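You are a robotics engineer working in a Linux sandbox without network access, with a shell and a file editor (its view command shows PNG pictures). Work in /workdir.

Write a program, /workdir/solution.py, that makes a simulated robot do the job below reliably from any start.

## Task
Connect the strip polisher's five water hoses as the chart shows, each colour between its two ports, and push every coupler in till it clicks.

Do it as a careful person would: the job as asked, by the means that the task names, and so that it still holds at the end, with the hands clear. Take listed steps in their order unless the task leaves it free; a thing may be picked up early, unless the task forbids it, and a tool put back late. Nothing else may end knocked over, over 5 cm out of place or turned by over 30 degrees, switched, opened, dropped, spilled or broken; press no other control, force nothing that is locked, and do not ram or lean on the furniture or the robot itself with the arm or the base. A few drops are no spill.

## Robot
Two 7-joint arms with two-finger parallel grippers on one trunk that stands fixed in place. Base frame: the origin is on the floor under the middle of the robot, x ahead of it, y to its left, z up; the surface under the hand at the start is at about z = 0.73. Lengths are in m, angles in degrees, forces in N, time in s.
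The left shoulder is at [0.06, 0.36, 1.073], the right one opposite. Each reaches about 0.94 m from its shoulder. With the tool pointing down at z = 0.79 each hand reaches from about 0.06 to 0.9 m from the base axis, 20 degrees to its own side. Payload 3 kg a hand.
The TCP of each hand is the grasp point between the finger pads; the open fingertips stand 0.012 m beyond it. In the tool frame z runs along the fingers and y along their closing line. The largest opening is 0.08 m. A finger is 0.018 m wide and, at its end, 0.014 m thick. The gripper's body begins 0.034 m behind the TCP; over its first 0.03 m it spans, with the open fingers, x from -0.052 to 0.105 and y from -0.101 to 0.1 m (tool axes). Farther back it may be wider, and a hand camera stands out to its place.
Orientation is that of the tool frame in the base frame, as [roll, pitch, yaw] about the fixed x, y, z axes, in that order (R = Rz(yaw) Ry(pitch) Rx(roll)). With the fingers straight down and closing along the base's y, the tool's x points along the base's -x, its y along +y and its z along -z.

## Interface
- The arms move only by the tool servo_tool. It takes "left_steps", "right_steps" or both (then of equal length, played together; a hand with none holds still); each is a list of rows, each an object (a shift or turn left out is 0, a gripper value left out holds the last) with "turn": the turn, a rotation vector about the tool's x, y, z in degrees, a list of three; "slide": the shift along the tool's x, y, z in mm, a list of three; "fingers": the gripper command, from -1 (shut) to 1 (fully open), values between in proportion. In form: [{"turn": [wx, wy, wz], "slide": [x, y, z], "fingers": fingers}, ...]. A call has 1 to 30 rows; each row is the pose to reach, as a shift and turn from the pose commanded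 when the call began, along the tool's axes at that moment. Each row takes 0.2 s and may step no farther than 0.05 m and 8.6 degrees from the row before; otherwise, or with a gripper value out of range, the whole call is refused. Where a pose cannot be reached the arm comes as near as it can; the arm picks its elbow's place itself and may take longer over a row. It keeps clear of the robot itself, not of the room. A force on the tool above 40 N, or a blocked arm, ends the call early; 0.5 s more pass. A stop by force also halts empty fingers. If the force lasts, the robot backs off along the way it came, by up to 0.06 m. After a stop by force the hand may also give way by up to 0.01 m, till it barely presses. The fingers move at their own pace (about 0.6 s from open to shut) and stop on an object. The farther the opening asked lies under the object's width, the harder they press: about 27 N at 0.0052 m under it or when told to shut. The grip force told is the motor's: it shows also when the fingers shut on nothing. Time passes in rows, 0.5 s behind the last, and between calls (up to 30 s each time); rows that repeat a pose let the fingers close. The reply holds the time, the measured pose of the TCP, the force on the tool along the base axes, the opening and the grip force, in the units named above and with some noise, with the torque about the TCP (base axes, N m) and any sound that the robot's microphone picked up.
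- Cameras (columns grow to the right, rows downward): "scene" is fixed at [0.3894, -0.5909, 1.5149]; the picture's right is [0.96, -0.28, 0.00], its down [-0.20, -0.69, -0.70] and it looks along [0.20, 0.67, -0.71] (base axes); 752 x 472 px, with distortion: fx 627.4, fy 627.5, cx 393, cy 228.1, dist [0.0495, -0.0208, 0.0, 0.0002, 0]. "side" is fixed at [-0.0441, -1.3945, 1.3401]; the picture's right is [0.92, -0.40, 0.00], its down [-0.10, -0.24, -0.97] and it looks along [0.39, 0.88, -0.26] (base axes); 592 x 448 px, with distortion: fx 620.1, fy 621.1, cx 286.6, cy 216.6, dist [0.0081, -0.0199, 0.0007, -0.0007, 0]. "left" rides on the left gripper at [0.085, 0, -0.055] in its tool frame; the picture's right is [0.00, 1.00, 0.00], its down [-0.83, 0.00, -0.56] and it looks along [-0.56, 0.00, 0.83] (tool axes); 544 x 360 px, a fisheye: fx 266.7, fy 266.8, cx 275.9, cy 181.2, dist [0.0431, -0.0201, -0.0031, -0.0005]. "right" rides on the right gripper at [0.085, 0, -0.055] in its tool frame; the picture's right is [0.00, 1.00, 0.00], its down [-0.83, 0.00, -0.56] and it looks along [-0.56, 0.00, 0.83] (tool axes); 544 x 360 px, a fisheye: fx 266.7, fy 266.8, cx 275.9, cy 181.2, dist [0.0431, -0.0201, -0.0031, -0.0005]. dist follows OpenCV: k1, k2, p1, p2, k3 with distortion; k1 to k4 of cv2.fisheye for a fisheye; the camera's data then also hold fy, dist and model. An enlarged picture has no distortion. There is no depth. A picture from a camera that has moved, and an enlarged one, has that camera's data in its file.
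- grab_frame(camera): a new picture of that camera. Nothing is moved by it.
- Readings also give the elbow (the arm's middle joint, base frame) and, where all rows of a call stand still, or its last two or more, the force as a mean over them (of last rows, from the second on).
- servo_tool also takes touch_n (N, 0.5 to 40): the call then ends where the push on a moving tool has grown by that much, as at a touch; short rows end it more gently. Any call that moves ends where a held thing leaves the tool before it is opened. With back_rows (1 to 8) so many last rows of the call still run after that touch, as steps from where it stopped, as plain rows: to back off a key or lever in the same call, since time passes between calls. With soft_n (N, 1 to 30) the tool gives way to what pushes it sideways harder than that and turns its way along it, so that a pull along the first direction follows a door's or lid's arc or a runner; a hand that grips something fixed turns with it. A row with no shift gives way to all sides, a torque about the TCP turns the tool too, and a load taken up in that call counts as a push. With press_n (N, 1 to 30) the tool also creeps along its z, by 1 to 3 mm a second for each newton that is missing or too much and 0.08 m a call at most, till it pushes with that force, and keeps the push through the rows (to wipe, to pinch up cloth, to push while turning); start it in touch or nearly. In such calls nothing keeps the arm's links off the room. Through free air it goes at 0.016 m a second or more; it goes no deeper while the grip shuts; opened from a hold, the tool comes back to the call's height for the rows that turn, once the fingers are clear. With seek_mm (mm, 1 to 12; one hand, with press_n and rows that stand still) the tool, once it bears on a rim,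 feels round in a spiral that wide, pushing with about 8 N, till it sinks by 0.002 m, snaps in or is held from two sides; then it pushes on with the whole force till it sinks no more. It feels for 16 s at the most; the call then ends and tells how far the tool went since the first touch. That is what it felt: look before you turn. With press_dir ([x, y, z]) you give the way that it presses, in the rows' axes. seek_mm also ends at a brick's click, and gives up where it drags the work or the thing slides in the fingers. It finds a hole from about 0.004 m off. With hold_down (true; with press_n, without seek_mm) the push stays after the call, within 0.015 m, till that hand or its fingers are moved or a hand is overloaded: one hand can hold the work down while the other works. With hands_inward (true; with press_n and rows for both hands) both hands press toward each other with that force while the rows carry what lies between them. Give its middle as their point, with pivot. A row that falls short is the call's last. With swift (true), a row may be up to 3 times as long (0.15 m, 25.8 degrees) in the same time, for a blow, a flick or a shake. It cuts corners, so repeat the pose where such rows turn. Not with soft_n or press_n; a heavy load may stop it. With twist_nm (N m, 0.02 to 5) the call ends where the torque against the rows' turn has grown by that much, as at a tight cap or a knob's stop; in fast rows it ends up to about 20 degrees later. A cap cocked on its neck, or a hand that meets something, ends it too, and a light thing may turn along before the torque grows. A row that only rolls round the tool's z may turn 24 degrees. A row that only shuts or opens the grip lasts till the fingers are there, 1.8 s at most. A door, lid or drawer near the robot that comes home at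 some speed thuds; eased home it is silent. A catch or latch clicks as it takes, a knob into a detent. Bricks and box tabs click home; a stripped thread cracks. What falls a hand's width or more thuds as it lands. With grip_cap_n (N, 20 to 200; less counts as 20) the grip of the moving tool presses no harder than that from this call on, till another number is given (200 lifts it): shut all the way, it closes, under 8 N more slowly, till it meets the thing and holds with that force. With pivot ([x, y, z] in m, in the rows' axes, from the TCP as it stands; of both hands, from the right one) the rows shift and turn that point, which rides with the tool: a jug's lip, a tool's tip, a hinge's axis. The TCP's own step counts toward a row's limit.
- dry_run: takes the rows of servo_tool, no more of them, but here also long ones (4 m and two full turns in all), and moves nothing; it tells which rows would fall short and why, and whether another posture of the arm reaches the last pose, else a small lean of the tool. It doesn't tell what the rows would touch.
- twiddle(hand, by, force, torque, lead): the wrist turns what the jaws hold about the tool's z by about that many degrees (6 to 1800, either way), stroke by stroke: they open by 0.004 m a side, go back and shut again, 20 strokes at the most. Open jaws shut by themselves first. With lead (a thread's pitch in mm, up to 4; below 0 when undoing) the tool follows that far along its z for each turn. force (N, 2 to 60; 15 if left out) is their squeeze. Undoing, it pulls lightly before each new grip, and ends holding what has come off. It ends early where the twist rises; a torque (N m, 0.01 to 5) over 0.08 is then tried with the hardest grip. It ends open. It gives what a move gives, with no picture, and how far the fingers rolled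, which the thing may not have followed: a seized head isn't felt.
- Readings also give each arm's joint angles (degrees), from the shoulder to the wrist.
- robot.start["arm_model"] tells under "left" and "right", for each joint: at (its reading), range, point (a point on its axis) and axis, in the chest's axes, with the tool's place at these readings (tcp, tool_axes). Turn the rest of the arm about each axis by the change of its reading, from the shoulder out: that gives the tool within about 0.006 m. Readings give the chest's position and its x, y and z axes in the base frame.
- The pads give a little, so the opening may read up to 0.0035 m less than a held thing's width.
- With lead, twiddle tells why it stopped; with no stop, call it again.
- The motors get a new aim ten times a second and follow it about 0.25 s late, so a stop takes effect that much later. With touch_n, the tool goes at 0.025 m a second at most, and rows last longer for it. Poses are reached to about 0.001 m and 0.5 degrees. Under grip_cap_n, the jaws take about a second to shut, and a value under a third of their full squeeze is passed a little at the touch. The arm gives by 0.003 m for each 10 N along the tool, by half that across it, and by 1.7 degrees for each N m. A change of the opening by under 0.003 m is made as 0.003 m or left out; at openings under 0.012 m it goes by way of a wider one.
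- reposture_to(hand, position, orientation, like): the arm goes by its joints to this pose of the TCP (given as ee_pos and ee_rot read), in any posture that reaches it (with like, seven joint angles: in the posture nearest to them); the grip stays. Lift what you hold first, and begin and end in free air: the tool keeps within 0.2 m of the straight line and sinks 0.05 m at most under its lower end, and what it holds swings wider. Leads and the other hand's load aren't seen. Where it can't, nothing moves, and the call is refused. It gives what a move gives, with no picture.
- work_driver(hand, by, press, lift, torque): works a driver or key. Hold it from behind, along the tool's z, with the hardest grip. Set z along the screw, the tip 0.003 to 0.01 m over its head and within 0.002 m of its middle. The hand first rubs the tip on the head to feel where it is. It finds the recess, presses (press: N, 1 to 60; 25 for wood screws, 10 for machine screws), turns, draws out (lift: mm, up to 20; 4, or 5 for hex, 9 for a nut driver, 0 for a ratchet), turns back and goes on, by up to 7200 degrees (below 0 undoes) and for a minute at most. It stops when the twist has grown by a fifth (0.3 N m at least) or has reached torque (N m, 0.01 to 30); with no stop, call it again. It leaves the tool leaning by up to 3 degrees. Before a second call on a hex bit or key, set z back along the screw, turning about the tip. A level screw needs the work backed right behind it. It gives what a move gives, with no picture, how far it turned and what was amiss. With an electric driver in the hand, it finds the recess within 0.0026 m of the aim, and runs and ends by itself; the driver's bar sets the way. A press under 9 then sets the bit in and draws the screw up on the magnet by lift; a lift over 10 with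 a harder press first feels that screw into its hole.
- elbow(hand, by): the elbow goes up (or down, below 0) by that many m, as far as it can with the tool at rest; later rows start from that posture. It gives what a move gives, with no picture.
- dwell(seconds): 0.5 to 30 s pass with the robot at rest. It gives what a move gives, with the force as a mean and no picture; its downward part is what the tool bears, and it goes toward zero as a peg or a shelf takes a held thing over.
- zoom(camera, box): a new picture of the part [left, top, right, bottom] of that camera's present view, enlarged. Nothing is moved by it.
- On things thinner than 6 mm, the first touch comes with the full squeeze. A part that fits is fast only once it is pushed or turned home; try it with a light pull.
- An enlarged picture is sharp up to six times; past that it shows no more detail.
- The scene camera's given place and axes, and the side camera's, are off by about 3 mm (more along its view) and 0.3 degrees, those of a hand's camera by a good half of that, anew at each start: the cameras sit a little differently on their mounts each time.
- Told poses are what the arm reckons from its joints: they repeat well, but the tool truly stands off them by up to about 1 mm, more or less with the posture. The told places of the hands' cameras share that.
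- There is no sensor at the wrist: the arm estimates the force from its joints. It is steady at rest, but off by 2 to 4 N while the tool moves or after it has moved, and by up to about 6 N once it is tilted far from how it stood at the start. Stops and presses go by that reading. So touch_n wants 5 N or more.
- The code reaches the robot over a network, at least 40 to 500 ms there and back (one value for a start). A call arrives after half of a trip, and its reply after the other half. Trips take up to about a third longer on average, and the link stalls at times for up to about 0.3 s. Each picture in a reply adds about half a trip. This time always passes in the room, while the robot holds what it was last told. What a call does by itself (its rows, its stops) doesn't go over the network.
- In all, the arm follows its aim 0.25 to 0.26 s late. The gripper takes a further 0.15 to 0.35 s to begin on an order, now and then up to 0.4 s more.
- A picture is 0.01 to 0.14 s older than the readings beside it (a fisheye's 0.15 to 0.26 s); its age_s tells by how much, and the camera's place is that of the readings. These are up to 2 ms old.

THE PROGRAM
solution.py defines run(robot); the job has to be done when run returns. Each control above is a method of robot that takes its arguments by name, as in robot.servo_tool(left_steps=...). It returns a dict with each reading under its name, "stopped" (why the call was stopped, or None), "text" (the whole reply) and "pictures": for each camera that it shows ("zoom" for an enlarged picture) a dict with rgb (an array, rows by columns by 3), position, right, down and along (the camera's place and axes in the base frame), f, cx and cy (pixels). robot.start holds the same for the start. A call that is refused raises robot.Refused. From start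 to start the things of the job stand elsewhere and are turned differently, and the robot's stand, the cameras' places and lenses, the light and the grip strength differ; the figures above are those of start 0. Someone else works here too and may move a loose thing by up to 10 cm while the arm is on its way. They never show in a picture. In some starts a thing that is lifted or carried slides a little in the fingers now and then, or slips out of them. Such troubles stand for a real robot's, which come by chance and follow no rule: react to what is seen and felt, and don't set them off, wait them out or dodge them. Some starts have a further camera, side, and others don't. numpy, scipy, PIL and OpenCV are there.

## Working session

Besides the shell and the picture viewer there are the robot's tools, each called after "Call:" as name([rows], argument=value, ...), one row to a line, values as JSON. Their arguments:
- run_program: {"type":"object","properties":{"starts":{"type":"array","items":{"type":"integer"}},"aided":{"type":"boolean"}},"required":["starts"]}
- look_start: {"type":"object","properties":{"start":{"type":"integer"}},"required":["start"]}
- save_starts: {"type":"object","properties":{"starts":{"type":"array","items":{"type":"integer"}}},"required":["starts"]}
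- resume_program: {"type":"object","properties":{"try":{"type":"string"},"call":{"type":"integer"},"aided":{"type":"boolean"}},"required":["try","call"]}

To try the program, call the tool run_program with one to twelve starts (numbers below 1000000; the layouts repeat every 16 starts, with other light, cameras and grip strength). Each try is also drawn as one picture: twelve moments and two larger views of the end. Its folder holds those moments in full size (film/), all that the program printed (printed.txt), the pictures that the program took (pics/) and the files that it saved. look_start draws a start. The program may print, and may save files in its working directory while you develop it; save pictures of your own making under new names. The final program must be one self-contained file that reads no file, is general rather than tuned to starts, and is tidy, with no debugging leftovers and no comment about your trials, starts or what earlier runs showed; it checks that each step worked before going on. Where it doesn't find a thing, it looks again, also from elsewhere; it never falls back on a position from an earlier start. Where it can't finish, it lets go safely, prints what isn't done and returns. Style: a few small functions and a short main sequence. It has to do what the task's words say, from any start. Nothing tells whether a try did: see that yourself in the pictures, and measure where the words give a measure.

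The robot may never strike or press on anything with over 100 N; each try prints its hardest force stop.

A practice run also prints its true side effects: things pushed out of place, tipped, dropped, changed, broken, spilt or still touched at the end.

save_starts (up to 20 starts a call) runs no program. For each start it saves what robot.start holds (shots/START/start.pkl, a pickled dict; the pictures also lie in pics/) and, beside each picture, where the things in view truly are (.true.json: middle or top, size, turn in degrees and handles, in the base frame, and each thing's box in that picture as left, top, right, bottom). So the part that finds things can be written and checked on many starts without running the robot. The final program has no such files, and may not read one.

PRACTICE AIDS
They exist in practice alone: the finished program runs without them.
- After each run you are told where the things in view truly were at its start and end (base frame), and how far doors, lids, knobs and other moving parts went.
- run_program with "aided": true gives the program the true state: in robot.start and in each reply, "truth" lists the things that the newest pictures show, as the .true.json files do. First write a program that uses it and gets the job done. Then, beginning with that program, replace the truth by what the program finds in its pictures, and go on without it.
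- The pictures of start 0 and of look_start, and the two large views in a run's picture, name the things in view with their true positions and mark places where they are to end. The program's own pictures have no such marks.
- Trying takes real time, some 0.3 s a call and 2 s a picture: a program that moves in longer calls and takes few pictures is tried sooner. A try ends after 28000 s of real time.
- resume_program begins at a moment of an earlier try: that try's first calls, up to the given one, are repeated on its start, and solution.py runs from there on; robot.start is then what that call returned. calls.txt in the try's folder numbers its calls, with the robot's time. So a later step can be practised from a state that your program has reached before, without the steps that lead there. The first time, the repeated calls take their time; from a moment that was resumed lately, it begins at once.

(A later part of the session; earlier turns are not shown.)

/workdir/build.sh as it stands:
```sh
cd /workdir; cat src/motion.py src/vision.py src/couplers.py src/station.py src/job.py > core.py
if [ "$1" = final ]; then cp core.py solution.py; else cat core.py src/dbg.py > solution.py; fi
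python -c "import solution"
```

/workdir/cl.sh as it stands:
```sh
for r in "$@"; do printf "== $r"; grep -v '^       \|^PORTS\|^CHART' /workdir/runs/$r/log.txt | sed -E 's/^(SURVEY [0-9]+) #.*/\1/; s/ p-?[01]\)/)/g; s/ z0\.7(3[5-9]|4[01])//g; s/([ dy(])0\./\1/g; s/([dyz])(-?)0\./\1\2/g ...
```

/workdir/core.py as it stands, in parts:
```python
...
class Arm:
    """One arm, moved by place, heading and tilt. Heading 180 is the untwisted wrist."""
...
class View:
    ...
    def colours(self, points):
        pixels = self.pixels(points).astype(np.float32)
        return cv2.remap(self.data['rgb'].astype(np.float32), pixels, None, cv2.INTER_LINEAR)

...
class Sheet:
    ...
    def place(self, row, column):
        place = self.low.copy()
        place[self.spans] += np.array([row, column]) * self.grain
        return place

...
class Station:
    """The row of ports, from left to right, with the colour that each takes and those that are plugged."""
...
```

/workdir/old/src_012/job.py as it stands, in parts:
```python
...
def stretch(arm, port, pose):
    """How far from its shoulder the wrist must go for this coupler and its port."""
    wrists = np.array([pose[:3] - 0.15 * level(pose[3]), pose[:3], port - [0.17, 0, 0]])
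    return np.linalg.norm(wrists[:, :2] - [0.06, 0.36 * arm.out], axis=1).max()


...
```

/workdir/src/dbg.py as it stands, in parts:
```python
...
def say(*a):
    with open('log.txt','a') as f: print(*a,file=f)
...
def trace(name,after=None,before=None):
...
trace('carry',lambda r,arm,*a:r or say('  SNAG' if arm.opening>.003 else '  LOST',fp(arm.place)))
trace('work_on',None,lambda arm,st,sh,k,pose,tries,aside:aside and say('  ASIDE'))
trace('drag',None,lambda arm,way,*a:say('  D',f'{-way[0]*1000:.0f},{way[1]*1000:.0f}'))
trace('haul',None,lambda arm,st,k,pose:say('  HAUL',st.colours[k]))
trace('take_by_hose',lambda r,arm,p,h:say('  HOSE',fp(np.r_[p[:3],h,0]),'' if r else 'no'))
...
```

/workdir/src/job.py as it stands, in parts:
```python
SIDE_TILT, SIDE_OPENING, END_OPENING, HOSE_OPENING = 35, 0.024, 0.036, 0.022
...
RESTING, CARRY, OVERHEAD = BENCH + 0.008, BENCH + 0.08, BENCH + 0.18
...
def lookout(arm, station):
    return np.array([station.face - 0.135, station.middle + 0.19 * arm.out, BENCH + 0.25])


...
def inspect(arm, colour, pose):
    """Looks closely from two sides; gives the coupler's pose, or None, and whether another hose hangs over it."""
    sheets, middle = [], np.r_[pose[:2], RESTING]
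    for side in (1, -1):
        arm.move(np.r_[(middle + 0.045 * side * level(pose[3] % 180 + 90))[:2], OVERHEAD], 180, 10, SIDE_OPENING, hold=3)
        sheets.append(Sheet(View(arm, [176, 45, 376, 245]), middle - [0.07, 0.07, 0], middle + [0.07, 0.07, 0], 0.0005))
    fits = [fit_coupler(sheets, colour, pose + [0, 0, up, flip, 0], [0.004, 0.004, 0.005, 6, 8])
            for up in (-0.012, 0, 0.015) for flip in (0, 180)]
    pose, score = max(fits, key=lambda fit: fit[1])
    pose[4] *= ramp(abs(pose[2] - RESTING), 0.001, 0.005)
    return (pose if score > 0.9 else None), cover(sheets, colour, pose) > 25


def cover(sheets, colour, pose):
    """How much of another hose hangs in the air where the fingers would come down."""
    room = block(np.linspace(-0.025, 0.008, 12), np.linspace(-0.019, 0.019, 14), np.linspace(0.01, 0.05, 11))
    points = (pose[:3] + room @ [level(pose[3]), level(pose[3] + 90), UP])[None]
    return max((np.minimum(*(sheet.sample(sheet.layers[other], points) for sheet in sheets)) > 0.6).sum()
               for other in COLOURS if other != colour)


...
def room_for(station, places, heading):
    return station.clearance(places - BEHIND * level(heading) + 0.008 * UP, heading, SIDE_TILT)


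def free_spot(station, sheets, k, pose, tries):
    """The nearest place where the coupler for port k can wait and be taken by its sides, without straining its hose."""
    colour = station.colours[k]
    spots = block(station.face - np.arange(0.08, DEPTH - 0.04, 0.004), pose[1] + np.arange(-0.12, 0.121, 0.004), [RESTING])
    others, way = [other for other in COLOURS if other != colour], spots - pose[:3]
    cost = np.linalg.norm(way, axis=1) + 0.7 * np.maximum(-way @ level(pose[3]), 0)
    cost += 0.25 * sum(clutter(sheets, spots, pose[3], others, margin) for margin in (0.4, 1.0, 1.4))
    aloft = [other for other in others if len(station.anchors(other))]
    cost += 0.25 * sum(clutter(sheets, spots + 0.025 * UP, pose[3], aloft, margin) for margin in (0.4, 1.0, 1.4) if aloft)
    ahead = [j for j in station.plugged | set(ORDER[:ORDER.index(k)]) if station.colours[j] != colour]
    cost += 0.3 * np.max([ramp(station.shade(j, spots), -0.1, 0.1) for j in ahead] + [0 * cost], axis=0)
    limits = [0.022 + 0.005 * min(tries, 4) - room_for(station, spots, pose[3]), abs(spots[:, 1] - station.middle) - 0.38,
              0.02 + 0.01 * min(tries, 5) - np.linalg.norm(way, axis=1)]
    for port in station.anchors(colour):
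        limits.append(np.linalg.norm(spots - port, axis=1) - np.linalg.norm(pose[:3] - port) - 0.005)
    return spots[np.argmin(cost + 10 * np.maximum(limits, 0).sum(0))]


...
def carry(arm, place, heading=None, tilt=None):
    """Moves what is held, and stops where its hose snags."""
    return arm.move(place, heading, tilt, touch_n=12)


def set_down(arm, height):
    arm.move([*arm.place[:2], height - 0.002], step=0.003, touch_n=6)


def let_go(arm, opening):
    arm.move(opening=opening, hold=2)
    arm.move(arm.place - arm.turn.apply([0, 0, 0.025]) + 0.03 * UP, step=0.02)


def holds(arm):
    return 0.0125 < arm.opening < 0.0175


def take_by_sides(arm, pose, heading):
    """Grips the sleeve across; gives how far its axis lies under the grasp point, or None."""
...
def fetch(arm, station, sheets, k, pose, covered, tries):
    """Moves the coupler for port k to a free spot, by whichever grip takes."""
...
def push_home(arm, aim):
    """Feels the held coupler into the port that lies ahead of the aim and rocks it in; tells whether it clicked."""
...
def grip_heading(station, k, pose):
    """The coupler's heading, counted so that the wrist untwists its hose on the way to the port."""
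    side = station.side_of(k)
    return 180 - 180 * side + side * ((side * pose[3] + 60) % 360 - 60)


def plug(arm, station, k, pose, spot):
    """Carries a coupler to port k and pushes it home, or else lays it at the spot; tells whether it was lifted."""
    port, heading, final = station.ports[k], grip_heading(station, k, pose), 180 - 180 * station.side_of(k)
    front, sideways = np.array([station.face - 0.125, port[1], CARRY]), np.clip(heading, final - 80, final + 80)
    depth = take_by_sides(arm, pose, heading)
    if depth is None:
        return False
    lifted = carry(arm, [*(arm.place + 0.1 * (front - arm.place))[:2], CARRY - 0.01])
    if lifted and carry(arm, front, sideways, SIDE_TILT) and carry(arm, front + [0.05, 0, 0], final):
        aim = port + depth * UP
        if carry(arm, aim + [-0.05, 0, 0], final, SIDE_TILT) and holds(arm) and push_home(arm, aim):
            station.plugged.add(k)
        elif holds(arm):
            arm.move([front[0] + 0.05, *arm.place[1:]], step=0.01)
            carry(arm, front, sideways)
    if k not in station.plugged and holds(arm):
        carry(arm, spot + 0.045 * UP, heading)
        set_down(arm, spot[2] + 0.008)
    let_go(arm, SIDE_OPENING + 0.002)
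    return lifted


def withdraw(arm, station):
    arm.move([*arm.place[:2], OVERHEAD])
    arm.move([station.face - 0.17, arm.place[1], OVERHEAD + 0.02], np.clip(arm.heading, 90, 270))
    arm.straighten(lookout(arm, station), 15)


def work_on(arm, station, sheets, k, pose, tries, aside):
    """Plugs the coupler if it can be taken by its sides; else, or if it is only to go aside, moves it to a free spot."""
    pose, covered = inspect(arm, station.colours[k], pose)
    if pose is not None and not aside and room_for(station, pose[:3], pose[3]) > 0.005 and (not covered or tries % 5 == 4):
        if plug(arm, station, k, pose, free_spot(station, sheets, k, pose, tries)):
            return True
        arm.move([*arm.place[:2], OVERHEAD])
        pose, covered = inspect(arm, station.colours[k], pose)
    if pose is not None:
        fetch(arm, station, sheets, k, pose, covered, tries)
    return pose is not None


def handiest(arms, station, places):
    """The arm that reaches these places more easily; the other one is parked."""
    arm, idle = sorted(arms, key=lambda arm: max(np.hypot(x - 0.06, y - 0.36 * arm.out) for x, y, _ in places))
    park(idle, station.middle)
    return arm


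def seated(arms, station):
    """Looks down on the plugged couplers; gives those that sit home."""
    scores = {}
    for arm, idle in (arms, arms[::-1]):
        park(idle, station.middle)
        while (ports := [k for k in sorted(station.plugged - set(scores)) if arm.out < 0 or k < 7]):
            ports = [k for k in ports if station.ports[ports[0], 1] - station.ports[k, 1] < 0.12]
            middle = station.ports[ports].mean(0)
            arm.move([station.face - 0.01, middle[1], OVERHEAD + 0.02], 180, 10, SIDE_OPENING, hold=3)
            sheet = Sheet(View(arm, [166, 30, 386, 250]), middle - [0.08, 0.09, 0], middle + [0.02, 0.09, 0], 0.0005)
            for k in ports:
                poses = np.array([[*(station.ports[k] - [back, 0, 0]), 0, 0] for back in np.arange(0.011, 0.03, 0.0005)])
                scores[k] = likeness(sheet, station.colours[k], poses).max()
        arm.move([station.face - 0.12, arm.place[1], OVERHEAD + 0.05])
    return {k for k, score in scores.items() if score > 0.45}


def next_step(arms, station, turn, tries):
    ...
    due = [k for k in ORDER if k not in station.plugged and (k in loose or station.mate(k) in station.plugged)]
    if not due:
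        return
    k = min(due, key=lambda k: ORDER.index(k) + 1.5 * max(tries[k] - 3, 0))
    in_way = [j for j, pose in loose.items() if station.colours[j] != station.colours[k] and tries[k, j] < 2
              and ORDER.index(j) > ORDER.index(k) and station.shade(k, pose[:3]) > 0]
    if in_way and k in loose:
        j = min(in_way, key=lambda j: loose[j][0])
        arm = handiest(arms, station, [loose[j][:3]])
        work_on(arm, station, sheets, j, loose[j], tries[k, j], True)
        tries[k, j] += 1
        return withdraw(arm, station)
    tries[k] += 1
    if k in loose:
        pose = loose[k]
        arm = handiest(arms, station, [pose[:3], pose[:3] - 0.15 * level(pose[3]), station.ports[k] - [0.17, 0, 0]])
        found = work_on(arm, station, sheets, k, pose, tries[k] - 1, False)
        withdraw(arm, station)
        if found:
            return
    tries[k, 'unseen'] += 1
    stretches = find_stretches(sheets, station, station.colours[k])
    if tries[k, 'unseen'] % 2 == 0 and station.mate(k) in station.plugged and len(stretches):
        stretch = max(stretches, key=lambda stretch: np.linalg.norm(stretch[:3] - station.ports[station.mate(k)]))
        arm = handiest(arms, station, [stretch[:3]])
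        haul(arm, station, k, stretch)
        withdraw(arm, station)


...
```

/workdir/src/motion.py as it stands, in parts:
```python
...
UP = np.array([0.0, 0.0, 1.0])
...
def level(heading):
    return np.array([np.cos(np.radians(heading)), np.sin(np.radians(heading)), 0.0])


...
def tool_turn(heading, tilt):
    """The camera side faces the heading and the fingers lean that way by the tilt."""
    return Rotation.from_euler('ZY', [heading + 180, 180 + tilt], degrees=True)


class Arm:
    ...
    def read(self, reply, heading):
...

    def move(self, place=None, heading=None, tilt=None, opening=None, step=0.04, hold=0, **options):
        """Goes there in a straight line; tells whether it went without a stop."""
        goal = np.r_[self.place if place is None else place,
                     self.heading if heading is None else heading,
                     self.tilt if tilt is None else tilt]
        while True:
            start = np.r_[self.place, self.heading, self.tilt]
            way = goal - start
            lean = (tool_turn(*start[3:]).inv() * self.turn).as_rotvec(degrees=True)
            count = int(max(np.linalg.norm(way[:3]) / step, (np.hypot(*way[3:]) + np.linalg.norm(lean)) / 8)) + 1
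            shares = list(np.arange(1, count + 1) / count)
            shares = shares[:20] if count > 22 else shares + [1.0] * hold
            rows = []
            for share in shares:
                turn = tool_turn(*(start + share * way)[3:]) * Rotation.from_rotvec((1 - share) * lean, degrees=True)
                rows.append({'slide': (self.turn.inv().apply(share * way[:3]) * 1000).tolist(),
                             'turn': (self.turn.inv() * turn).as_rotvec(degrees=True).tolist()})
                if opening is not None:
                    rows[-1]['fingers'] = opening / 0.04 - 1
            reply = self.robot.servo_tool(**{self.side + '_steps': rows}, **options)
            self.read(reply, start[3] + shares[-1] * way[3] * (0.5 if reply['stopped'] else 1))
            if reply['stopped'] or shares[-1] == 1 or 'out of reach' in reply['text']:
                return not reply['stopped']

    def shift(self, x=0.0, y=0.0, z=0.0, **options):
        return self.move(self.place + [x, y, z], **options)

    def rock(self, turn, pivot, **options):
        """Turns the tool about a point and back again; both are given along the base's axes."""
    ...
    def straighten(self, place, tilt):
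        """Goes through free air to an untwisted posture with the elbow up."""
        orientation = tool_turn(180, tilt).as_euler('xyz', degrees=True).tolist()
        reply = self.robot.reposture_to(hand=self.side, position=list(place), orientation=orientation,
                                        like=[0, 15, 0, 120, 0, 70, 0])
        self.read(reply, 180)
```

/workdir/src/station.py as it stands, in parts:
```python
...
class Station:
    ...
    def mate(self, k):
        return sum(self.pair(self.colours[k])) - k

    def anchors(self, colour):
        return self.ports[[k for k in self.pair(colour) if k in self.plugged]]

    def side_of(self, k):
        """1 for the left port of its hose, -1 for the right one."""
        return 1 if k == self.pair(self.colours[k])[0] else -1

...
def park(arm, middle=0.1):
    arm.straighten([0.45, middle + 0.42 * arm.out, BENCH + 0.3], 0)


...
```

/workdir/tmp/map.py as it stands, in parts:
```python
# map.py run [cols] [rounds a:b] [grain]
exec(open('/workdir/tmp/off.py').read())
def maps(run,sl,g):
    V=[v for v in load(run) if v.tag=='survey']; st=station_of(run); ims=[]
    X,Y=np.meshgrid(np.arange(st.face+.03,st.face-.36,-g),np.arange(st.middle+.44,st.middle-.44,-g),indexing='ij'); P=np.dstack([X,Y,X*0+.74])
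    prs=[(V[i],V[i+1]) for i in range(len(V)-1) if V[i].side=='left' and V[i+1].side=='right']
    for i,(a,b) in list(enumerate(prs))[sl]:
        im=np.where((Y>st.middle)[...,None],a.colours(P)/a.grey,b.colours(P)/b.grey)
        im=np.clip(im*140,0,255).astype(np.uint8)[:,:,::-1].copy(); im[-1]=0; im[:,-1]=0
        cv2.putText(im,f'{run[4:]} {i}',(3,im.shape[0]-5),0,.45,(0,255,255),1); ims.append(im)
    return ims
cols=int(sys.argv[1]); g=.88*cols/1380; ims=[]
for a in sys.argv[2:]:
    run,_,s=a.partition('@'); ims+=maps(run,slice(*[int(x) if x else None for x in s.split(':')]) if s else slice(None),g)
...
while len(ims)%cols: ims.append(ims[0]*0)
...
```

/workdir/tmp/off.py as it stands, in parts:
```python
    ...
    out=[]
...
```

```bash
cd /workdir; python - <<'EOF'
p='src/motion.py'; s=open(p).read()
s=s.replace('''            rows = []
            for share in shares:
                turn = tool_turn(*(start + share * way)[3:]) * Rotation.from_rotvec((1 - share) * lean, degrees=True)
                rows.append({'slide': (self.turn.inv().apply(share * way[:3]) * 1000).tolist(),
                             'turn': (self.turn.inv() * turn).as_rotvec(degrees=True).tolist()})
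                if opening is not None:
                    rows[-1]['fingers'] = opening / 0.04 - 1
''','''            fingers = {} if opening is None else {'fingers': opening / 0.04 - 1}
            rows = [{**self.row(start + share * way, (1 - share) * lean), **fingers} for share in shares]
''')
s=s.replace('''    def move(self''','''    def row(self, stance, lean=(0, 0, 0)):
        """The row that leads to a stance: a place, a heading and a tilt."""
        turn = tool_turn(*stance[3:]) * Rotation.from_rotvec(lean, degrees=True)
        return {'slide': (self.turn.inv().apply(stance[:3] - self.place) * 1000).tolist(),
                'turn': (self.turn.inv() * turn).as_rotvec(degrees=True).tolist()}

    def reaches(self, stances):
        """Whether the arm could go through these stances, one after the other."""
        stances = [np.r_[self.place, self.heading, self.tilt], *stances]
        rows = [self.row(stance) for a, b in zip(stances, stances[1:]) for stance in np.linspace(a, b, 4)[1:]]
        return 'fall short' not in self.robot.dry_run(**{self.side + '_steps': rows})['text']

    def move(self''')
s=s.replace('''    def shift(self, x=0.0, y=0.0, z=0.0, **options):
        return self.move(self.place + [x, y, z], **options)

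''','')
open(p,'w').write(s)

p='src/station.py'; s=open(p).read()
s=s.replace('''    def side_of(self, k):''','''    def leash(self, k, place):
        """How far from its plugged end the hose for port k may be drawn by a point that now lies at the place."""
        port = self.ports[self.mate(k)]
        if self.mate(k) not in self.plugged:
            return np.inf
        return max(np.linalg.norm(place - port) + 0.005, np.linalg.norm(self.ports[k] - port) + 0.08)

    def side_of(self, k):''')
open(p,'w').write(s)

p='src/job.py'; s=open(p).read()
s=s.replace('''              0.02 + 0.01 * min(tries, 5) - np.linalg.norm(way, axis=1)]
    for port in station.anchors(colour):
        limits.append(np.linalg.norm(spots - port, axis=1) - np.linalg.norm(pose[:3] - port) - 0.005)
''','''              0.02 + 0.01 * min(tries, 3) - np.linalg.norm(way, axis=1),
              np.linalg.norm(spots - station.ports[station.mate(k)], axis=1) - station.leash(k, pose[:3])]
    cost += 2.5 * np.maximum(station.side_of(k) * (station.ports[k, 1] - spots[:, 1]), 0)
''')
s=s.replace('''    """Moves what is held, and stops where its hose snags."""
    return arm.move(place, heading, tilt, touch_n=12)
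''','''    """Moves what is held, and stops where its hose snags; tells whether it got there."""
    return arm.move(place, heading, tilt, touch_n=12) and np.linalg.norm(arm.place - place) < 0.006
''')
a=s.index('def plug('); b=s.index('def withdraw(')
s=s[:a]+'''def find_route(arm, station, k, pose):
    """Stances by which this arm can carry the coupler to just before port k, or None."""
    (x, y, z), heading, final = station.ports[k], grip_heading(station, k, pose), 180 - 180 * station.side_of(k)
    for sideways in (80, 40):
        route = np.array([[*pose[:2], OVERHEAD, heading, SIDE_TILT], [*pose[:3], heading, SIDE_TILT],
                          [x - 0.125, y, CARRY, np.clip(heading, final - sideways, final + sideways), SIDE_TILT],
                          [x - 0.075, y, CARRY, final, SIDE_TILT], [x - 0.015, y, z + 0.008, final, SIDE_TILT]])
        if arm.reaches(route):
            return route[1:4]
    return None


def plug(arm, station, k, pose, route, spot):
    """Carries a coupler to port k and pushes it home, or else lays it at the spot; tells whether it was lifted."""
    start, front, near = route
    depth = take_by_sides(arm, pose, start[3])
    if depth is None:
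        return False
    aim = station.ports[k] + depth * UP
    lifted = carry(arm, np.r_[(arm.place + 0.1 * (front[:3] - arm.place))[:2], CARRY - 0.01])
    if lifted and carry(arm, front[:3], *front[3:]) and carry(arm, near[:3], *near[3:]):
        if carry(arm, aim - [0.05, 0, 0], *near[3:]) and holds(arm) and push_home(arm, aim):
            station.plugged.add(k)
        elif holds(arm):
            arm.move([near[0], *arm.place[1:]], step=0.01)
            carry(arm, front[:3], *front[3:])
    if k not in station.plugged and holds(arm):
        carry(arm, spot + 0.045 * UP, start[3])
        set_down(arm, spot[2] + 0.008)
    let_go(arm, SIDE_OPENING + 0.002)
    return lifted


'''+s[b:]
a=s.index('def work_on('); b=s.index('def seated(')
s=s[:a]+'''def work_on(arm, station, sheets, k, pose, tries, to_plug):
    """Plugs the coupler if it is due and can be taken by its sides, and else moves it to a free spot.
    Tells whether it was found."""
    pose, covered = inspect(arm, station.colours[k], pose)
    if pose is not None and to_plug and room_for(station, pose[:3], pose[3]) > 0.005 and (not covered or tries % 5 == 4):
        route = find_route(arm, station, k, pose)
        if route is not None:
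            if plug(arm, station, k, pose, route, free_spot(station, sheets, k, pose, tries)):
                return True
            arm.move([*arm.place[:2], OVERHEAD])
            pose, covered = inspect(arm, station.colours[k], pose)
    if pose is not None:
        fetch(arm, station, sheets, k, pose, covered, tries)
    return pose is not None


def choose_arm(arms, station, place, able=None):
    """The arm that is nearer to the place, unless only the other one is able; the idle one is parked."""
    arms = sorted(arms, key=lambda arm: arm.out * (0.05 - place[1]))
    park(arms[1], station.middle)
    if able is None or able(arms[0]) or abs(place[1] - 0.05) > 0.2:
        return arms[0]
    for arm, idle in (arms[::-1], arms):
        park(idle, station.middle)
        arm.straighten(lookout(arm, station), 15)
        if able(arm):
            break
    return arm


'''+s[b:]
s=s.replace('''handiest(arms, station, [loose[j][:3]])
        work_on(arm, station, sheets, j, loose[j], tries[k, j], True)''','''choose_arm(arms, station, loose[j])
        work_on(arm, station, sheets, j, loose[j], tries[k, j], False)''')
s=s.replace('''        pose = loose[k]
        arm = handiest(arms, station, [pose[:3], pose[:3] - 0.15 * level(pose[3]), station.ports[k] - [0.17, 0, 0]])
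        found = work_on(arm, station, sheets, k, pose, tries[k] - 1, False)''','''        between = (loose[k][:3] + station.ports[k]) / 2
        arm = choose_arm(arms, station, between, lambda arm: find_route(arm, station, k, loose[k]) is not None)
        found = work_on(arm, station, sheets, k, loose[k], tries[k] - 1, True)''')
s=s.replace("handiest(arms, station, [stretch[:3]])","choose_arm(arms, station, stretch)")
s=s.replace("cover(sheets, colour, pose) > 25","cover(sheets, colour, pose) > 35")
open(p,'w').write(s)
p='src/dbg.py'; s=open(p).read()
s=s.replace("tries,aside:aside and say","tries,aside:aside or say")
s=s.replace("trace('haul'","trace('find_route',lambda r,arm,*a:r is None and say('  NOROUTE',arm.side[0]))\ntrace('haul'")
open(p,'w').write(s)
EOF
sh build.sh
```

```text
(no output)
```

Call:
run_program(starts=[7,15,8,12,13,2])

```text
start 7: the program ran to its end; ended at 1269 s after 720 calls; force stops 0; side effects: none; picture: runs/016_start7/film.png
truly, at the start (base frame, m): blue hose middle [0.749, 0.239, 0.734]; blue coupler middle [0.753, 0.397, 0.738], turned -8.0 degrees; blue coupler middle [0.744, 0.082, 0.738], turned -8.0 degrees; yellow hose middle [0.711, 0.162, 0.734]; yellow coupler middle [0.713, 0.434, 0.738], turned -7.0 degrees; yellow coupler middle [0.706, -0.111, 0.738], turned -7.0 degrees; red hose middle [0.644, 0.056, 0.734]; red coupler middle [0.637, 0.308, 0.738], turned 3.0 degrees; red coupler middle [0.648, -0.197, 0.738], turned 6.0 degrees; black hose middle [0.596, 0.065, 0.735]; black coupler middle [0.595, 0.347, 0.738], turned 1.0 degrees; black coupler middle [0.61, -0.218, 0.738], turned 12.0 degrees; green hose middle [0.582, 0.208, 0.735]; green coupler middle [0.547, 0.386,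 0.738], turned 17.0 degrees; green coupler middle [0.588, 0.026, 0.739], turned -109.0 degrees
truly, at the end (base frame, m): blue hose middle [0.681, 0.343, 0.775]; blue coupler middle [0.766, 0.386, 0.782], turned 49.0 degrees; blue coupler middle [0.766, 0.296, 0.782], turned -61.0 degrees; yellow hose middle [0.664, 0.022, 0.756]; yellow coupler middle [0.766, 0.208, 0.782], turned -52.0 degrees; yellow coupler middle [0.766, -0.165, 0.782], turned -133.0 degrees; red hose middle [0.669, 0.085, 0.753]; red coupler middle [0.766, 0.252, 0.782], turned -83.0 degrees; red coupler middle [0.766, -0.08, 0.782], turned -143.0 degrees; black hose middle [0.657, 0.267, 0.755]; black coupler middle [0.766, 0.454, 0.782], turned 30.0 degrees; black coupler middle [0.766, 0.068, 0.772], turned -91.0 degrees; green hose middle [0.674, 0.083, 0.771]; green coupler middle [0.766, 0.164, 0.782], turned -90.0 degrees; green coupler middle [0.766, 0.005, 0.782], turned -90.0 degrees; slotted rail middle [0.533, 0.72, 0.742], turned -89.0 degrees
END 1269.1 10

start 15: the program ran to its end; ended at 1297 s after 744 calls; force stops 0; side effects: none; picture: runs/016_start15/film.png
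truly, at the start (base frame, m): blue hose middle [0.746, 0.271, 0.734]; blue coupler middle [0.747, 0.428, 0.738], turned -4.0 degrees; blue coupler middle [0.755, 0.114, 0.738], turned 1.0 degrees; yellow hose middle [0.714, 0.164, 0.735]; yellow coupler middle [0.663, 0.431, 0.739], turned -73.0 degrees; yellow coupler middle [0.74, -0.107, 0.738], turned 4.0 degrees; red hose middle [0.674, 0.25, 0.734]; red coupler middle [0.617, 0.496, 0.738], turned 10.0 degrees; red coupler middle [0.698, 0.0, 0.738], turned -1.0 degrees; black hose middle [0.64, 0.258, 0.737]; black coupler middle [0.719, 0.528, 0.738], turned 160.0 degrees; black coupler middle [0.613, -0.017, 0.738], turned 10.0 degrees; green hose middle [0.604, 0.067, 0.736]; green coupler middle [0.608, 0.25, 0.738], turned 159.0 degrees; green coupler middle [0.599, -0.115, 0.738], turned 6.0 degrees
truly, at the end (base frame, m): blue hose middle [0.681, 0.393, 0.774]; blue coupler middle [0.766, 0.436, 0.782], turned 79.0 degrees; blue coupler middle [0.766, 0.346, 0.782], turned -95.0 degrees; yellow hose middle [0.663, 0.071, 0.754]; yellow coupler middle [0.766, 0.258, 0.781], turned -85.0 degrees; yellow coupler middle [0.766, -0.114, 0.782], turned -172.0 degrees; red hose middle [0.667, 0.136, 0.755]; red coupler middle [0.766, 0.302, 0.782], turned 52.0 degrees; red coupler middle [0.766, -0.029, 0.782], turned -130.0 degrees; black hose middle [0.664, 0.322, 0.754]; black coupler middle [0.766, 0.504, 0.782], turned 2.0 degrees; black coupler middle [0.766, 0.118, 0.772], turned 129.0 degrees; green hose middle [0.692, 0.146, 0.772]; green coupler middle [0.766, 0.215, 0.782], turned 88.0 degrees; green coupler middle [0.766, 0.055, 0.782], turned 91.0 degrees; slotted rail middle [0.533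, 0.77, 0.742], turned -89.0 degrees
END 1296.6 10

start 8: the program ran to its end; ended at 905 s after 499 calls; force stops 0; side effects: none; picture: runs/016_start8/film.png
truly, at the start (base frame, m): blue hose middle [0.616, 0.106, 0.734]; blue coupler middle [0.601, 0.262, 0.738], turned 5.0 degrees; blue coupler middle [0.619, -0.052, 0.738], turned 0.0 degrees; yellow hose middle [0.597, 0.078, 0.734]; yellow coupler middle [0.587, 0.351, 0.738], turned -2.0 degrees; yellow coupler middle [0.613, -0.194, 0.738], turned -1.0 degrees; red hose middle [0.525, 0.072, 0.734]; red coupler middle [0.53, 0.324, 0.738], turned -4.0 degrees; red coupler middle [0.518, -0.181, 0.738], turned -3.0 degrees; black hose middle [0.434, 0.08, 0.734]; black coupler middle [0.426, 0.362, 0.738], turned -4.0 degrees; black coupler middle [0.442, -0.203, 0.738], turned -3.0 degrees; green hose middle [0.461, 0.081, 0.734]; green coupler middle [0.46, 0.263, 0.738], turned -4.0 degrees; green coupler middle [0.464, -0.102, 0.738], turned -6.0 degrees
truly, at the end (base frame, m): blue hose middle [0.581, 0.342, 0.776]; blue coupler middle [0.666, 0.386, 0.782], turned -91.0 degrees; blue coupler middle [0.666, 0.296, 0.782], turned -90.0 degrees; yellow hose middle [0.565, 0.022, 0.753]; yellow coupler middle [0.666, 0.208, 0.782], turned 85.0 degrees; yellow coupler middle [0.666, -0.165, 0.782], turned -123.0 degrees; red hose middle [0.566, 0.085, 0.76]; red coupler middle [0.666, 0.252, 0.782], turned -156.0 degrees; red coupler middle [0.666, -0.08, 0.782], turned 136.0 degrees; black hose middle [0.557, 0.259, 0.756]; black coupler middle [0.666, 0.454, 0.782], turned 23.0 degrees; black coupler middle [0.666, 0.068, 0.772], turned 68.0 degrees; green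 hose middle [0.574, 0.082, 0.772]; green coupler middle [0.666, 0.164, 0.782], turned -117.0 degrees; green coupler middle [0.666, 0.005, 0.782], turned 111.0 degrees; slotted rail middle [0.433, 0.72, 0.742], turned -89.0 degrees
END 905.2 10

start 12: the program ran to its end; ended at 1604 s after 945 calls; force stops 3, the hardest at 49 N; side effects: none; picture: runs/016_start12/film.png
truly, at the start (base frame, m): blue hose middle [0.684, 0.259, 0.734]; blue coupler middle [0.67, 0.416, 0.738], turned -2.0 degrees; blue coupler middle [0.697, 0.102, 0.738], turned -1.0 degrees; yellow hose middle [0.643, 0.16, 0.734]; yellow coupler middle [0.631, 0.432, 0.738], turned 2.0 degrees; yellow coupler middle [0.64, -0.112, 0.738], turned -3.0 degrees; red hose middle [0.587, 0.079, 0.734]; red coupler middle [0.595, 0.332, 0.738], turned -3.0 degrees; red coupler middle [0.578, -0.173, 0.738], turned -3.0 degrees; black hose middle [0.615, 0.228, 0.735]; black coupler middle [0.583, 0.506, 0.738], turned 3.0 degrees; black coupler middle [0.694, -0.037, 0.739], turned -60.0 degrees; green hose middle [0.486, 0.167, 0.734]; green coupler middle [0.475, 0.349, 0.738], turned -1.0 degrees; green coupler middle [0.5, -0.015, 0.738], turned -2.0 degrees
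truly, at the end (base frame, m): blue hose middle [0.633, 0.393, 0.769]; blue coupler middle [0.716, 0.436, 0.782], turned 1.0 degrees; blue coupler middle [0.716, 0.346, 0.782], turned 131.0 degrees; yellow hose middle [0.617, 0.079, 0.756]; yellow coupler middle [0.716, 0.258, 0.781], turned 80.0 degrees; yellow coupler middle [0.716, -0.114, 0.782], turned 169.0 degrees; red hose middle [0.616, 0.133, 0.757]; red coupler middle [0.716, 0.301, 0.781], turned -33.0 degrees; red coupler middle [0.715, -0.029, 0.782], turned -164.0 degrees; black hose middle [0.605, 0.29, 0.76]; black coupler middle [0.716, 0.503, 0.782], turned -156.0 degrees; black coupler middle [0.582, 0.013, 0.738], turned -6.0 degrees; green hose middle [0.623, 0.132, 0.772]; green coupler middle [0.716, 0.214, 0.782], turned -164.0 degrees; green coupler middle [0.716, 0.055, 0.782], turned -113.0 degrees; slotted rail middle [0.483, 0.77, 0.742], turned -89.0 degrees
Not done: black, port 6.
END 1603.9 9

start 13: the program ran to its end; ended at 886 s after 435 calls; force stops 0; side effects: none; picture: runs/016_start13/film.png
truly, at the start (base frame, m): blue hose middle [0.689, 0.218, 0.734]; blue coupler middle [0.681, 0.375, 0.738], turned -1.0 degrees; blue coupler middle [0.707, 0.061, 0.738], turned 8.0 degrees; yellow hose middle [0.644, 0.065, 0.734]; yellow coupler middle [0.638, 0.338, 0.738], turned -3.0 degrees; yellow coupler middle [0.649, -0.207, 0.738], turned -1.0 degrees; red hose middle [0.609, 0.112, 0.734]; red coupler middle [0.594, 0.363, 0.738], turned 5.0 degrees; red coupler middle [0.587, -0.138, 0.738], turned -12.0 degrees; black hose middle [0.542, 0.187, 0.734]; black coupler middle [0.552, 0.469, 0.738], turned -8.0 degrees; black coupler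 middle [0.532, -0.096, 0.738], turned -7.0 degrees; green hose middle [0.482, 0.083, 0.734]; green coupler middle [0.489, 0.266, 0.738], turned -6.0 degrees; green coupler middle [0.478, -0.099, 0.738], turned -8.0 degrees
truly, at the end (base frame, m): blue hose middle [0.631, 0.343, 0.775]; blue coupler middle [0.716, 0.387, 0.782], turned 56.0 degrees; blue coupler middle [0.716, 0.296, 0.782], turned -53.0 degrees; yellow hose middle [0.615, 0.023, 0.753]; yellow coupler middle [0.716, 0.208, 0.782], turned -86.0 degrees; yellow coupler middle [0.716, -0.164, 0.782], turned 175.0 degrees; red hose middle [0.616, 0.086, 0.759]; red coupler middle [0.716, 0.252, 0.782], turned -86.0 degrees; red coupler middle [0.716, -0.079, 0.782], turned -147.0 degrees; black hose middle [0.607, 0.259, 0.756]; black coupler middle [0.716, 0.454, 0.782], turned -89.0 degrees; black coupler middle [0.716, 0.069, 0.772], turned -20.0 degrees; green hose middle [0.624, 0.082, 0.772]; green coupler middle [0.716, 0.164, 0.782], turned -93.0 degrees; green coupler middle [0.716, 0.005, 0.782], turned 110.0 degrees; slotted rail middle [0.483, 0.72, 0.742], turned -89.0 degrees
END 885.9 10

start 2: the program ran to its end; ended at 1153 s after 563 calls; force stops 0; side effects: none; picture: runs/016_start2/film.png
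truly, at the start (base frame, m): blue hose middle [0.657, 0.201, 0.734]; blue coupler middle [0.657, 0.358, 0.738], turned -7.0 degrees; blue coupler middle [0.656, 0.043, 0.738], turned -6.0 degrees; yellow hose middle [0.676, 0.066, 0.734]; yellow coupler middle [0.695, 0.338, 0.738], turned -8.0 degrees; yellow coupler middle [0.654, -0.205, 0.738], turned -12.0 degrees; red hose middle [0.548, 0.034, 0.736]; red coupler middle [0.588, 0.283, 0.738], turned -4.0 degrees; red coupler middle [0.489, -0.211, 0.738], turned -9.0 degrees; black hose middle [0.608, 0.168, 0.734]; black coupler middle [0.569, 0.448, 0.738], turned 8.0 degrees; black coupler middle [0.619, -0.114, 0.738], turned -3.0 degrees; green hose middle [0.542, 0.027, 0.734]; green coupler middle [0.5, 0.205, 0.738], turned 8.0 degrees; green coupler middle [0.593, -0.148, 0.738], turned 15.0 degrees
truly, at the end (base frame, m): blue hose middle [0.631, 0.342, 0.773]; blue coupler middle [0.716, 0.386, 0.781], turned -8.0 degrees; blue coupler middle [0.716, 0.296, 0.782], turned -90.0 degrees; yellow hose middle [0.615, 0.022, 0.753]; yellow coupler middle [0.716, 0.208, 0.782], turned -30.0 degrees; yellow coupler middle [0.716, -0.165, 0.782], turned 175.0 degrees; red hose middle [0.616, 0.085, 0.759]; red coupler middle [0.716, 0.252, 0.782], turned -94.0 degrees; red coupler middle [0.716, -0.08, 0.782], turned -146.0 degrees; black hose middle [0.608, 0.258, 0.756]; black coupler middle [0.716, 0.454, 0.782], turned -63.0 degrees; black coupler middle [0.716, 0.068, 0.772], turned -87.0 degrees; green hose middle [0.624, 0.082, 0.772]; green coupler middle [0.716, 0.164, 0.782], turned -109.0 degrees; green coupler middle [0.716, 0.005, 0.782], turned -154.0 degrees; slotted rail middle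 [0.483, 0.72, 0.742], turned -89.0 degrees
END 1152.7 10
```

```bash
cd /workdir; sh cl.sh 016_start12 016_start15;  python tmp/map.py 4 016_start12@0:36:2
```

```text
== 016_start12
0 ASIDE blk d034 y-035 h298 r-49 ENDS no
1 ASIDE blk d034 y-035 h298 r-49 ENDS no HOSE d102 y093 h130 D 138,-76
2 red d150 y-170 h269 NOROUTE r D -18,-12
3 NOROUTE r NOROUTE l red d132 y-181 h268 NOROUTE r D 32,-4
4 NOROUTE r NOROUTE l red d163 y-183 h261 NOROUTE r D 41,4
5 NOROUTE r red d205 y-176 z746 h254 p-6 COV49 HOSE d192 y-139 h250 no FORCE#171 Sno
6 ASIDE blk d138 y-099 h305 D 6,-64
7 yel d195 y-088 h242 COV56 Sno
8 yel d196 y-088 h241 COV52 D 32,-28
9 yel d227 y-116 h242 S8 OK1
10 NOROUTE r red d199 y-178 z746 h255 p-6 COV51 NOROUTE l ENDS no FORCE#294 HOSE d186 y-143 h250 no FORCE#295 Sno
11 ASIDE blk d114 y380 h84 COV60 HOSE d126 y325 h260 D 11,115
12 ASIDE yel d090 y347 h76 r-5 D 26,-48
13 blue d057 y414 h95 r-50 D 79,24
14 blue d143 y435 h110 p-4 S9 OK1
15 red d194 y-180 h252 S8 OK1
16 ASIDE red d178 y393 h98 D 30,-8
17 ASIDE yel d127 y321 h78 D 85,-32
18 ASIDE blk d137 y451 h68 D 23,52
19 blue d232 y253 h247 S11 OK2
20 ASIDE blk d102 y-035 h287 r9 COV47 S9 D 110,-36
21 yel d163 y252 h69 COV39 S13 D -27,32
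22 yel d137 y287 h70 S12 OK1
23 ASIDE blk d157 y-005 h247 D 47,-68
24 red d175 y385 h110 S8 OK1
25 blk d140 y482 h92 r1 D 48,24
26 blk d190 y504 h102 S8 OK1
27 blk d141 y007 h262 COV88 Sno
28 blk d143 y007 h263 COV90 ENDS no Sno
29 blk d148 y015 h263 COV91 Sno
30 blk d147 y015 h263 COV88 HOSE d132 y255 h90 no Sno
31 NOROUTE r grn d230 y-013 h272 S9 OK1
32 blk d148 y016 h262 r7 COV86 Sno blk d147 y016 h262 r7 COV90 D 65,20
33 grn d279 y257 h121 S9 OK1
34 blk d147 y013 h266 r2 COV97 HOSE d128 y259 h90 no
35 blk d144 y016 h266 r-1 COV106 HOSE d132 y259 h90 no END 1603.9 [0, 1, 2, 3, 4, 5, 7, 8, 9]
== 016_start15
0 ASIDE blk d165 y-015 h279 D 51,-12
1 ASIDE yel d039 y-104 h275 r-61 D 85,-12
2 NOROUTE r NOROUTE l NOROUTE r red d079 y000 h273 r-21 D 41,-32
3 red d117 y-032 h269 S13 OK1
4 yel d125 y-121 h273 NOROUTE r D -1,-24
5 NOROUTE r NOROUTE l yel d123 y-145 h274 NOROUTE r D 29,-8
6 yel d152 y-153 h274 S8 OK1
7 ASIDE red d134 y398 h88 D 78,-28
8 ASIDE yel d134 y324 h78 D -2,-24
9 ASIDE blk d066 y506 h70 r-25 D 50,20
10 blue d030 y425 h89 r-70 D 114,24
11 blue d143 y448 z743 h101 S6 OK1
12 blue d156 y211 h269 COV36 HOSE d156 y252 h90 no S13 D -28,-8
13 blue d133 y208 h275 S7 OK2
14 yel d140 y308 h71 S9 OK2
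15 red d212 y371 h102 S8 OK1
16 blk d120 y516 h91 S10 OK1
17 ASIDE grn d160 y265 h96 D 52,0
18 blk d176 y015 h275 S13 OK1
19 NOROUTE r grn d160 y-008 h222 p-5 COV92 HOSE d118 y036 h230 no S7 D 43,-16
20 grn d164 y-023 h231 p-4 COV59 D 48,12
21 grn d159 y-029 h238 p-4 COV62 HOSE d114 y050 h240 no S10 D 41,21
22 NOROUTE r NOROUTE l grn d157 y-030 h239 p-4 r8 COV75 HOSE d112 y050 h240 no S10 D 47,13
23 grn d203 y269 h132 S8 OK1
24 grn d152 y-027 z742 h224 p-13 COV80 S6 OK1 SEAT out [] END 1296.6 [0, 1, 2, 3, 4, 5, 6, 7, 8, 9]
```

View /workdir/tmp/a.png

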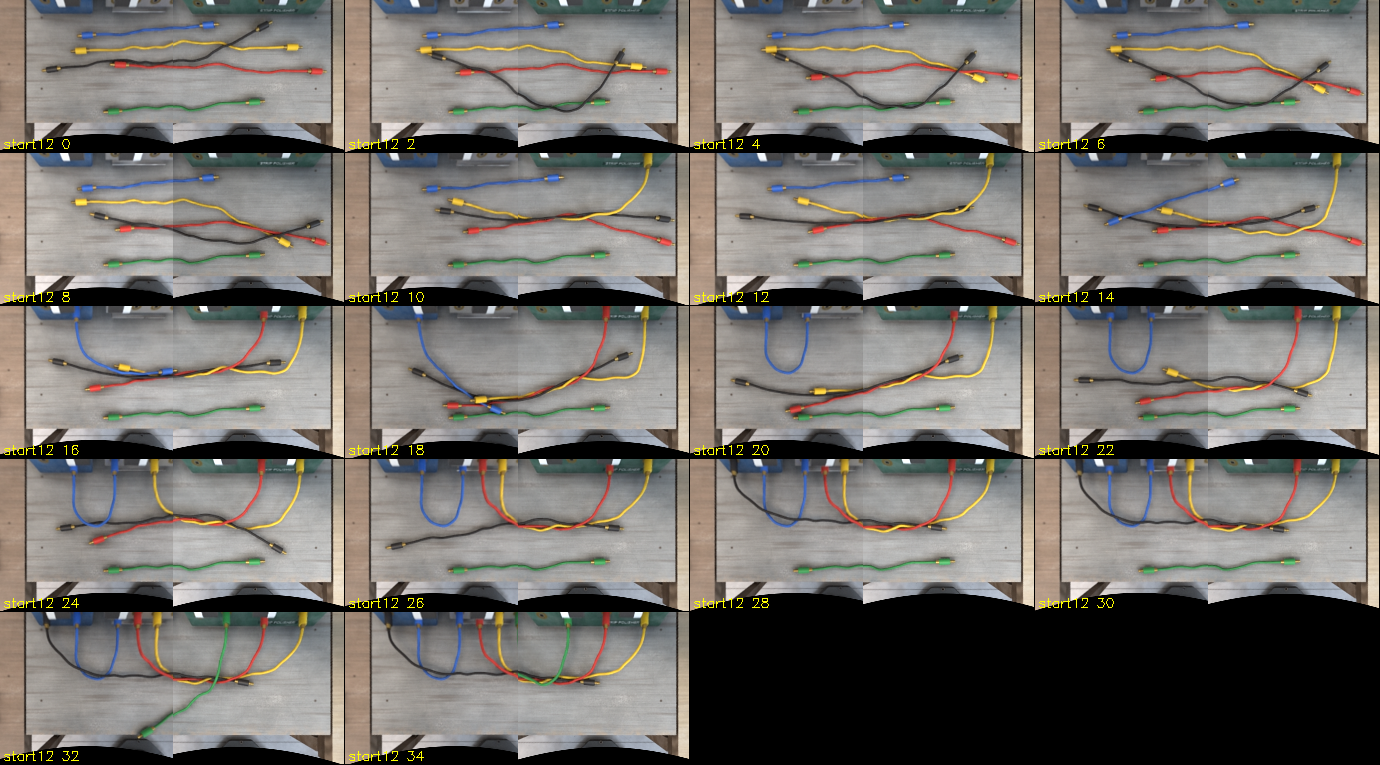

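```bash
cd /workdir; cat > gr.sh <<'EOF'
# gr.sh pattern before runs... : lines before a marker, compact
p="$1"; n="$2"; shift; shift
for r in "$@"; do grep -B$n -E "$p" /workdir/runs/$r/log.txt | sed -E 's/ +/ /g; s/\[ /[/g; s/([ [-])0\./\1./g; s/stopped in row ([0-9]+) \((left|right) hand\)/STOP\1/; s/stops so far.*//; s/: the force on the tool changed.*/ touch/; s/ q \[[^]]*\]//; s/ #[0-9]+ [0-9.]+//' | cut -c1-170; done
EOF
sh gr.sh 'HOSE.*no' 5 016_start12 016_start15 | grep -E 'touch|HOSE|limit| w .00[0-9]| w .01' | head -40; sh gr.sh 'SIDES no' 5 016_start12 | grep -E 'touch|SIDES|limit| w .00[0-9]| w .01' | head -30
cat > src/exp5.py <<'EOF'

def run(robot):
    arms=[Arm(robot,'left'),Arm(robot,'right')]; arm=arms[1]
    st=Station(np.c_[[.728]*10,np.array([.454,.385,.295,.251,.207,.163,.067,.004,-.081,-.166])+.05,[.782]*10],'black blue blue red yellow green black green red yellow'.split())
    park(arms[0],st.middle); arm.straighten(lookout(arm,st),15)
    dr=robot.dry_run
    class R:
        def dry_run(s,**k):
            r=dr(**k); say(r['text'][:260]); return r
    arm.robot=R()
    for k,p in ((8,[.578,-.17,.738,269,0]),(8,[.53,-.18,.738,252,0]),(9,[.6,-.15,.738,269,0]),(7,[.5,-.013,.738,272,0])):
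        say(k,p); find_route(arm,st,k,np.array(p))
EOF
cat core.py src/dbg.py src/exp5.py > solution.py
```

```text
 HOSE (d0.192 y-.139 z0.738 h250 p0) no
 l [.521 -.145 .996] [215. 3.] err [4.6 4.7 -25. ] -1.4 -4.0 F [-.5 -1.1 -.1] w .0216 STOP3: the force on the tool passed its limit at 41 N (the reading 
 HOSE (d0.186 y-.143 z0.738 h250 p0) no
 l [.597 .255 .739] [90. -.] err [1.4 .6 10.9] -.1 .1 F [1.1 .4 5.2] w .0213 touch_n STOP11 touch
 HOSE (d0.132 y0.255 z0.738 h90 p0) no
 l [.601 .259 .739] [90. -.] err [.7 .4 11.2] -.0 .3 F [3.6 .4 4.1] w .0213 touch_n STOP11 touch
 HOSE (d0.128 y0.259 z0.738 h90 p0) no
 l [.597 .259 .739] [90. .] err [2. -.2 11.3] -.0 .0 F [1.2 .3 3. ] w .021 touch_n STOP11 touch
 HOSE (d0.132 y0.259 z0.738 h90 p0) no
 l [.622 .252 .739] [90. -.] err [.2 -.1 12.8] -.0 -.0 F [2.4 -1.2 5. ] w .0233 touch_n STOP10 touch
 HOSE (d0.156 y0.252 z0.738 h90 p0) no
 l [.66 .036 .739] [230. -.] err [.5 -.5 8.5] -.0 .1 F [-.8 1.5 3.7] w .0229 touch_n STOP12 touch
 HOSE (d0.118 y0.036 z0.738 h230 p0) no
 r [.664 .05 .739] [240. .] err [.5 -.4 8.8] .0 .0 F [.1 .9 1.8] w .0207 touch_n STOP12 touch
 HOSE (d0.114 y0.050 z0.738 h240 p0) no
 r [.666 .05 .739] [240. .] err [.9 -.5 8.6] -.0 .1 F [-.3 1.5 1. ] w .0211 touch_n STOP11 touch
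 HOSE (d0.112 y0.050 z0.738 h240 p0) no
 l [.522 -.142 .994] [234. 11.] err [-2.3 -.7 -47. ] -.5 -2.6 F [-1.5 -.9 -2.6] w .0237 STOP3: the force on the tool passed its limit at 49 N (the readings 
 SIDES no
 r [.537 -.082 .742] [242. 35.] err [-. -. 13.8] -.2 .1 F [-3.8 -.8 2.6] w .0237 touch_n STOP9 touch
 SIDES no
 l [.53 -.177 .91 ] [255. 29.] err [-13.6 21.9 39.4] -32.6 -18.1 F [-.9 4.1 -.3] w .0246 STOP4: the force on the tool passed its limit at 40 N (the reading left hand out 
 SIDES no
 l [.588 .014 .742] [262. 35.] err [2.9 . 10.9] .1 .0 F [3.8 -4.1 7. ] w .024 touch_n STOP11 touch
 SIDES no
 l [.587 .014 .742] [263. 35.] err [.7 -.3 16.7] -.0 .0 F [2.6 -3.2 5.5] w .0246 touch_n STOP8 touch
 SIDES no
 l [.581 .022 .742] [264. 35.] err [1.8 .2 13.3] -.1 .0 F [3.3 -3.8 7.2] w .0246 touch_n STOP10 touch
 SIDES no
 l [.583 .022 .741] [263. 35.] err [1.6 .1 14.5] .1 .0 F [3.2 -2. 6.2] w .0243 touch_n STOP9 touch
 SIDES no
 l [.582 .023 .742] [262. 35.] err [1.8 .2 14.7] .3 .1 F [3.7 -3.2 6.2] w .0237 touch_n STOP9 touch
 SIDES no
```

Call:
resume_program(try="015_start15", call=2)

```text
start 15: the program ran to its end; ended at 9 s after 6 calls; force stops 0; side effects: none; picture: runs/017_start15/film.png
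truly, at the start (base frame, m): blue hose middle [0.746, 0.271, 0.734]; blue coupler middle [0.747, 0.428, 0.738], turned -4.0 degrees; blue coupler middle [0.755, 0.114, 0.738], turned 1.0 degrees; yellow hose middle [0.714, 0.164, 0.735]; yellow coupler middle [0.663, 0.431, 0.739], turned -73.0 degrees; yellow coupler middle [0.74, -0.107, 0.738], turned 4.0 degrees; red hose middle [0.674, 0.25, 0.734]; red coupler middle [0.617, 0.496, 0.738], turned 10.0 degrees; red coupler middle [0.698, 0.0, 0.738], turned -1.0 degrees; black hose middle [0.64, 0.258, 0.737]; black coupler middle [0.719, 0.528, 0.738], turned 160.0 degrees; black coupler middle [0.613, -0.017, 0.738], turned 10.0 degrees; green hose middle [0.604, 0.067, 0.736]; green coupler middle [0.608, 0.25, 0.738], turned 159.0 degrees; green coupler middle [0.599, -0.115, 0.738], turned 6.0 degrees
truly, at the end (base frame, m): blue hose middle [0.746, 0.271, 0.734]; blue coupler middle [0.747, 0.428, 0.738], turned -4.0 degrees; blue coupler middle [0.755, 0.114, 0.738], turned 1.0 degrees; yellow hose middle [0.714, 0.164, 0.735]; yellow coupler middle [0.663, 0.431, 0.739], turned -73.0 degrees; yellow coupler middle [0.74, -0.107, 0.738], turned 4.0 degrees; red hose middle [0.674, 0.25, 0.734]; red coupler middle [0.617, 0.496, 0.738], turned 10.0 degrees; red coupler middle [0.698, 0.0, 0.738], turned -1.0 degrees; black hose middle [0.64, 0.258, 0.737]; black coupler middle [0.719, 0.528, 0.738], turned 160.0 degrees; black coupler middle [0.613, -0.017, 0.738], turned 10.0 degrees; green hose middle [0.604, 0.067, 0.736]; green coupler middle [0.608, 0.25, 0.738], turned 159.0 degrees; green coupler middle [0.599, -0.115, 0.738], turned 6.0 degrees; slotted rail middle [0.533, 0.77, 0.742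], turned -89.0 degrees
```

```bash
cd /workdir; cat runs/017*/log.txt
```

```text
8 [0.578, -0.17, 0.738, 269, 0]
every row is in reach
8 [0.53, -0.18, 0.738, 252, 0]
every row is in reach
9 [0.6, -0.15, 0.738, 269, 0]
every row is in reach
7 [0.5, -0.013, 0.738, 272, 0]
every row is in reach
```

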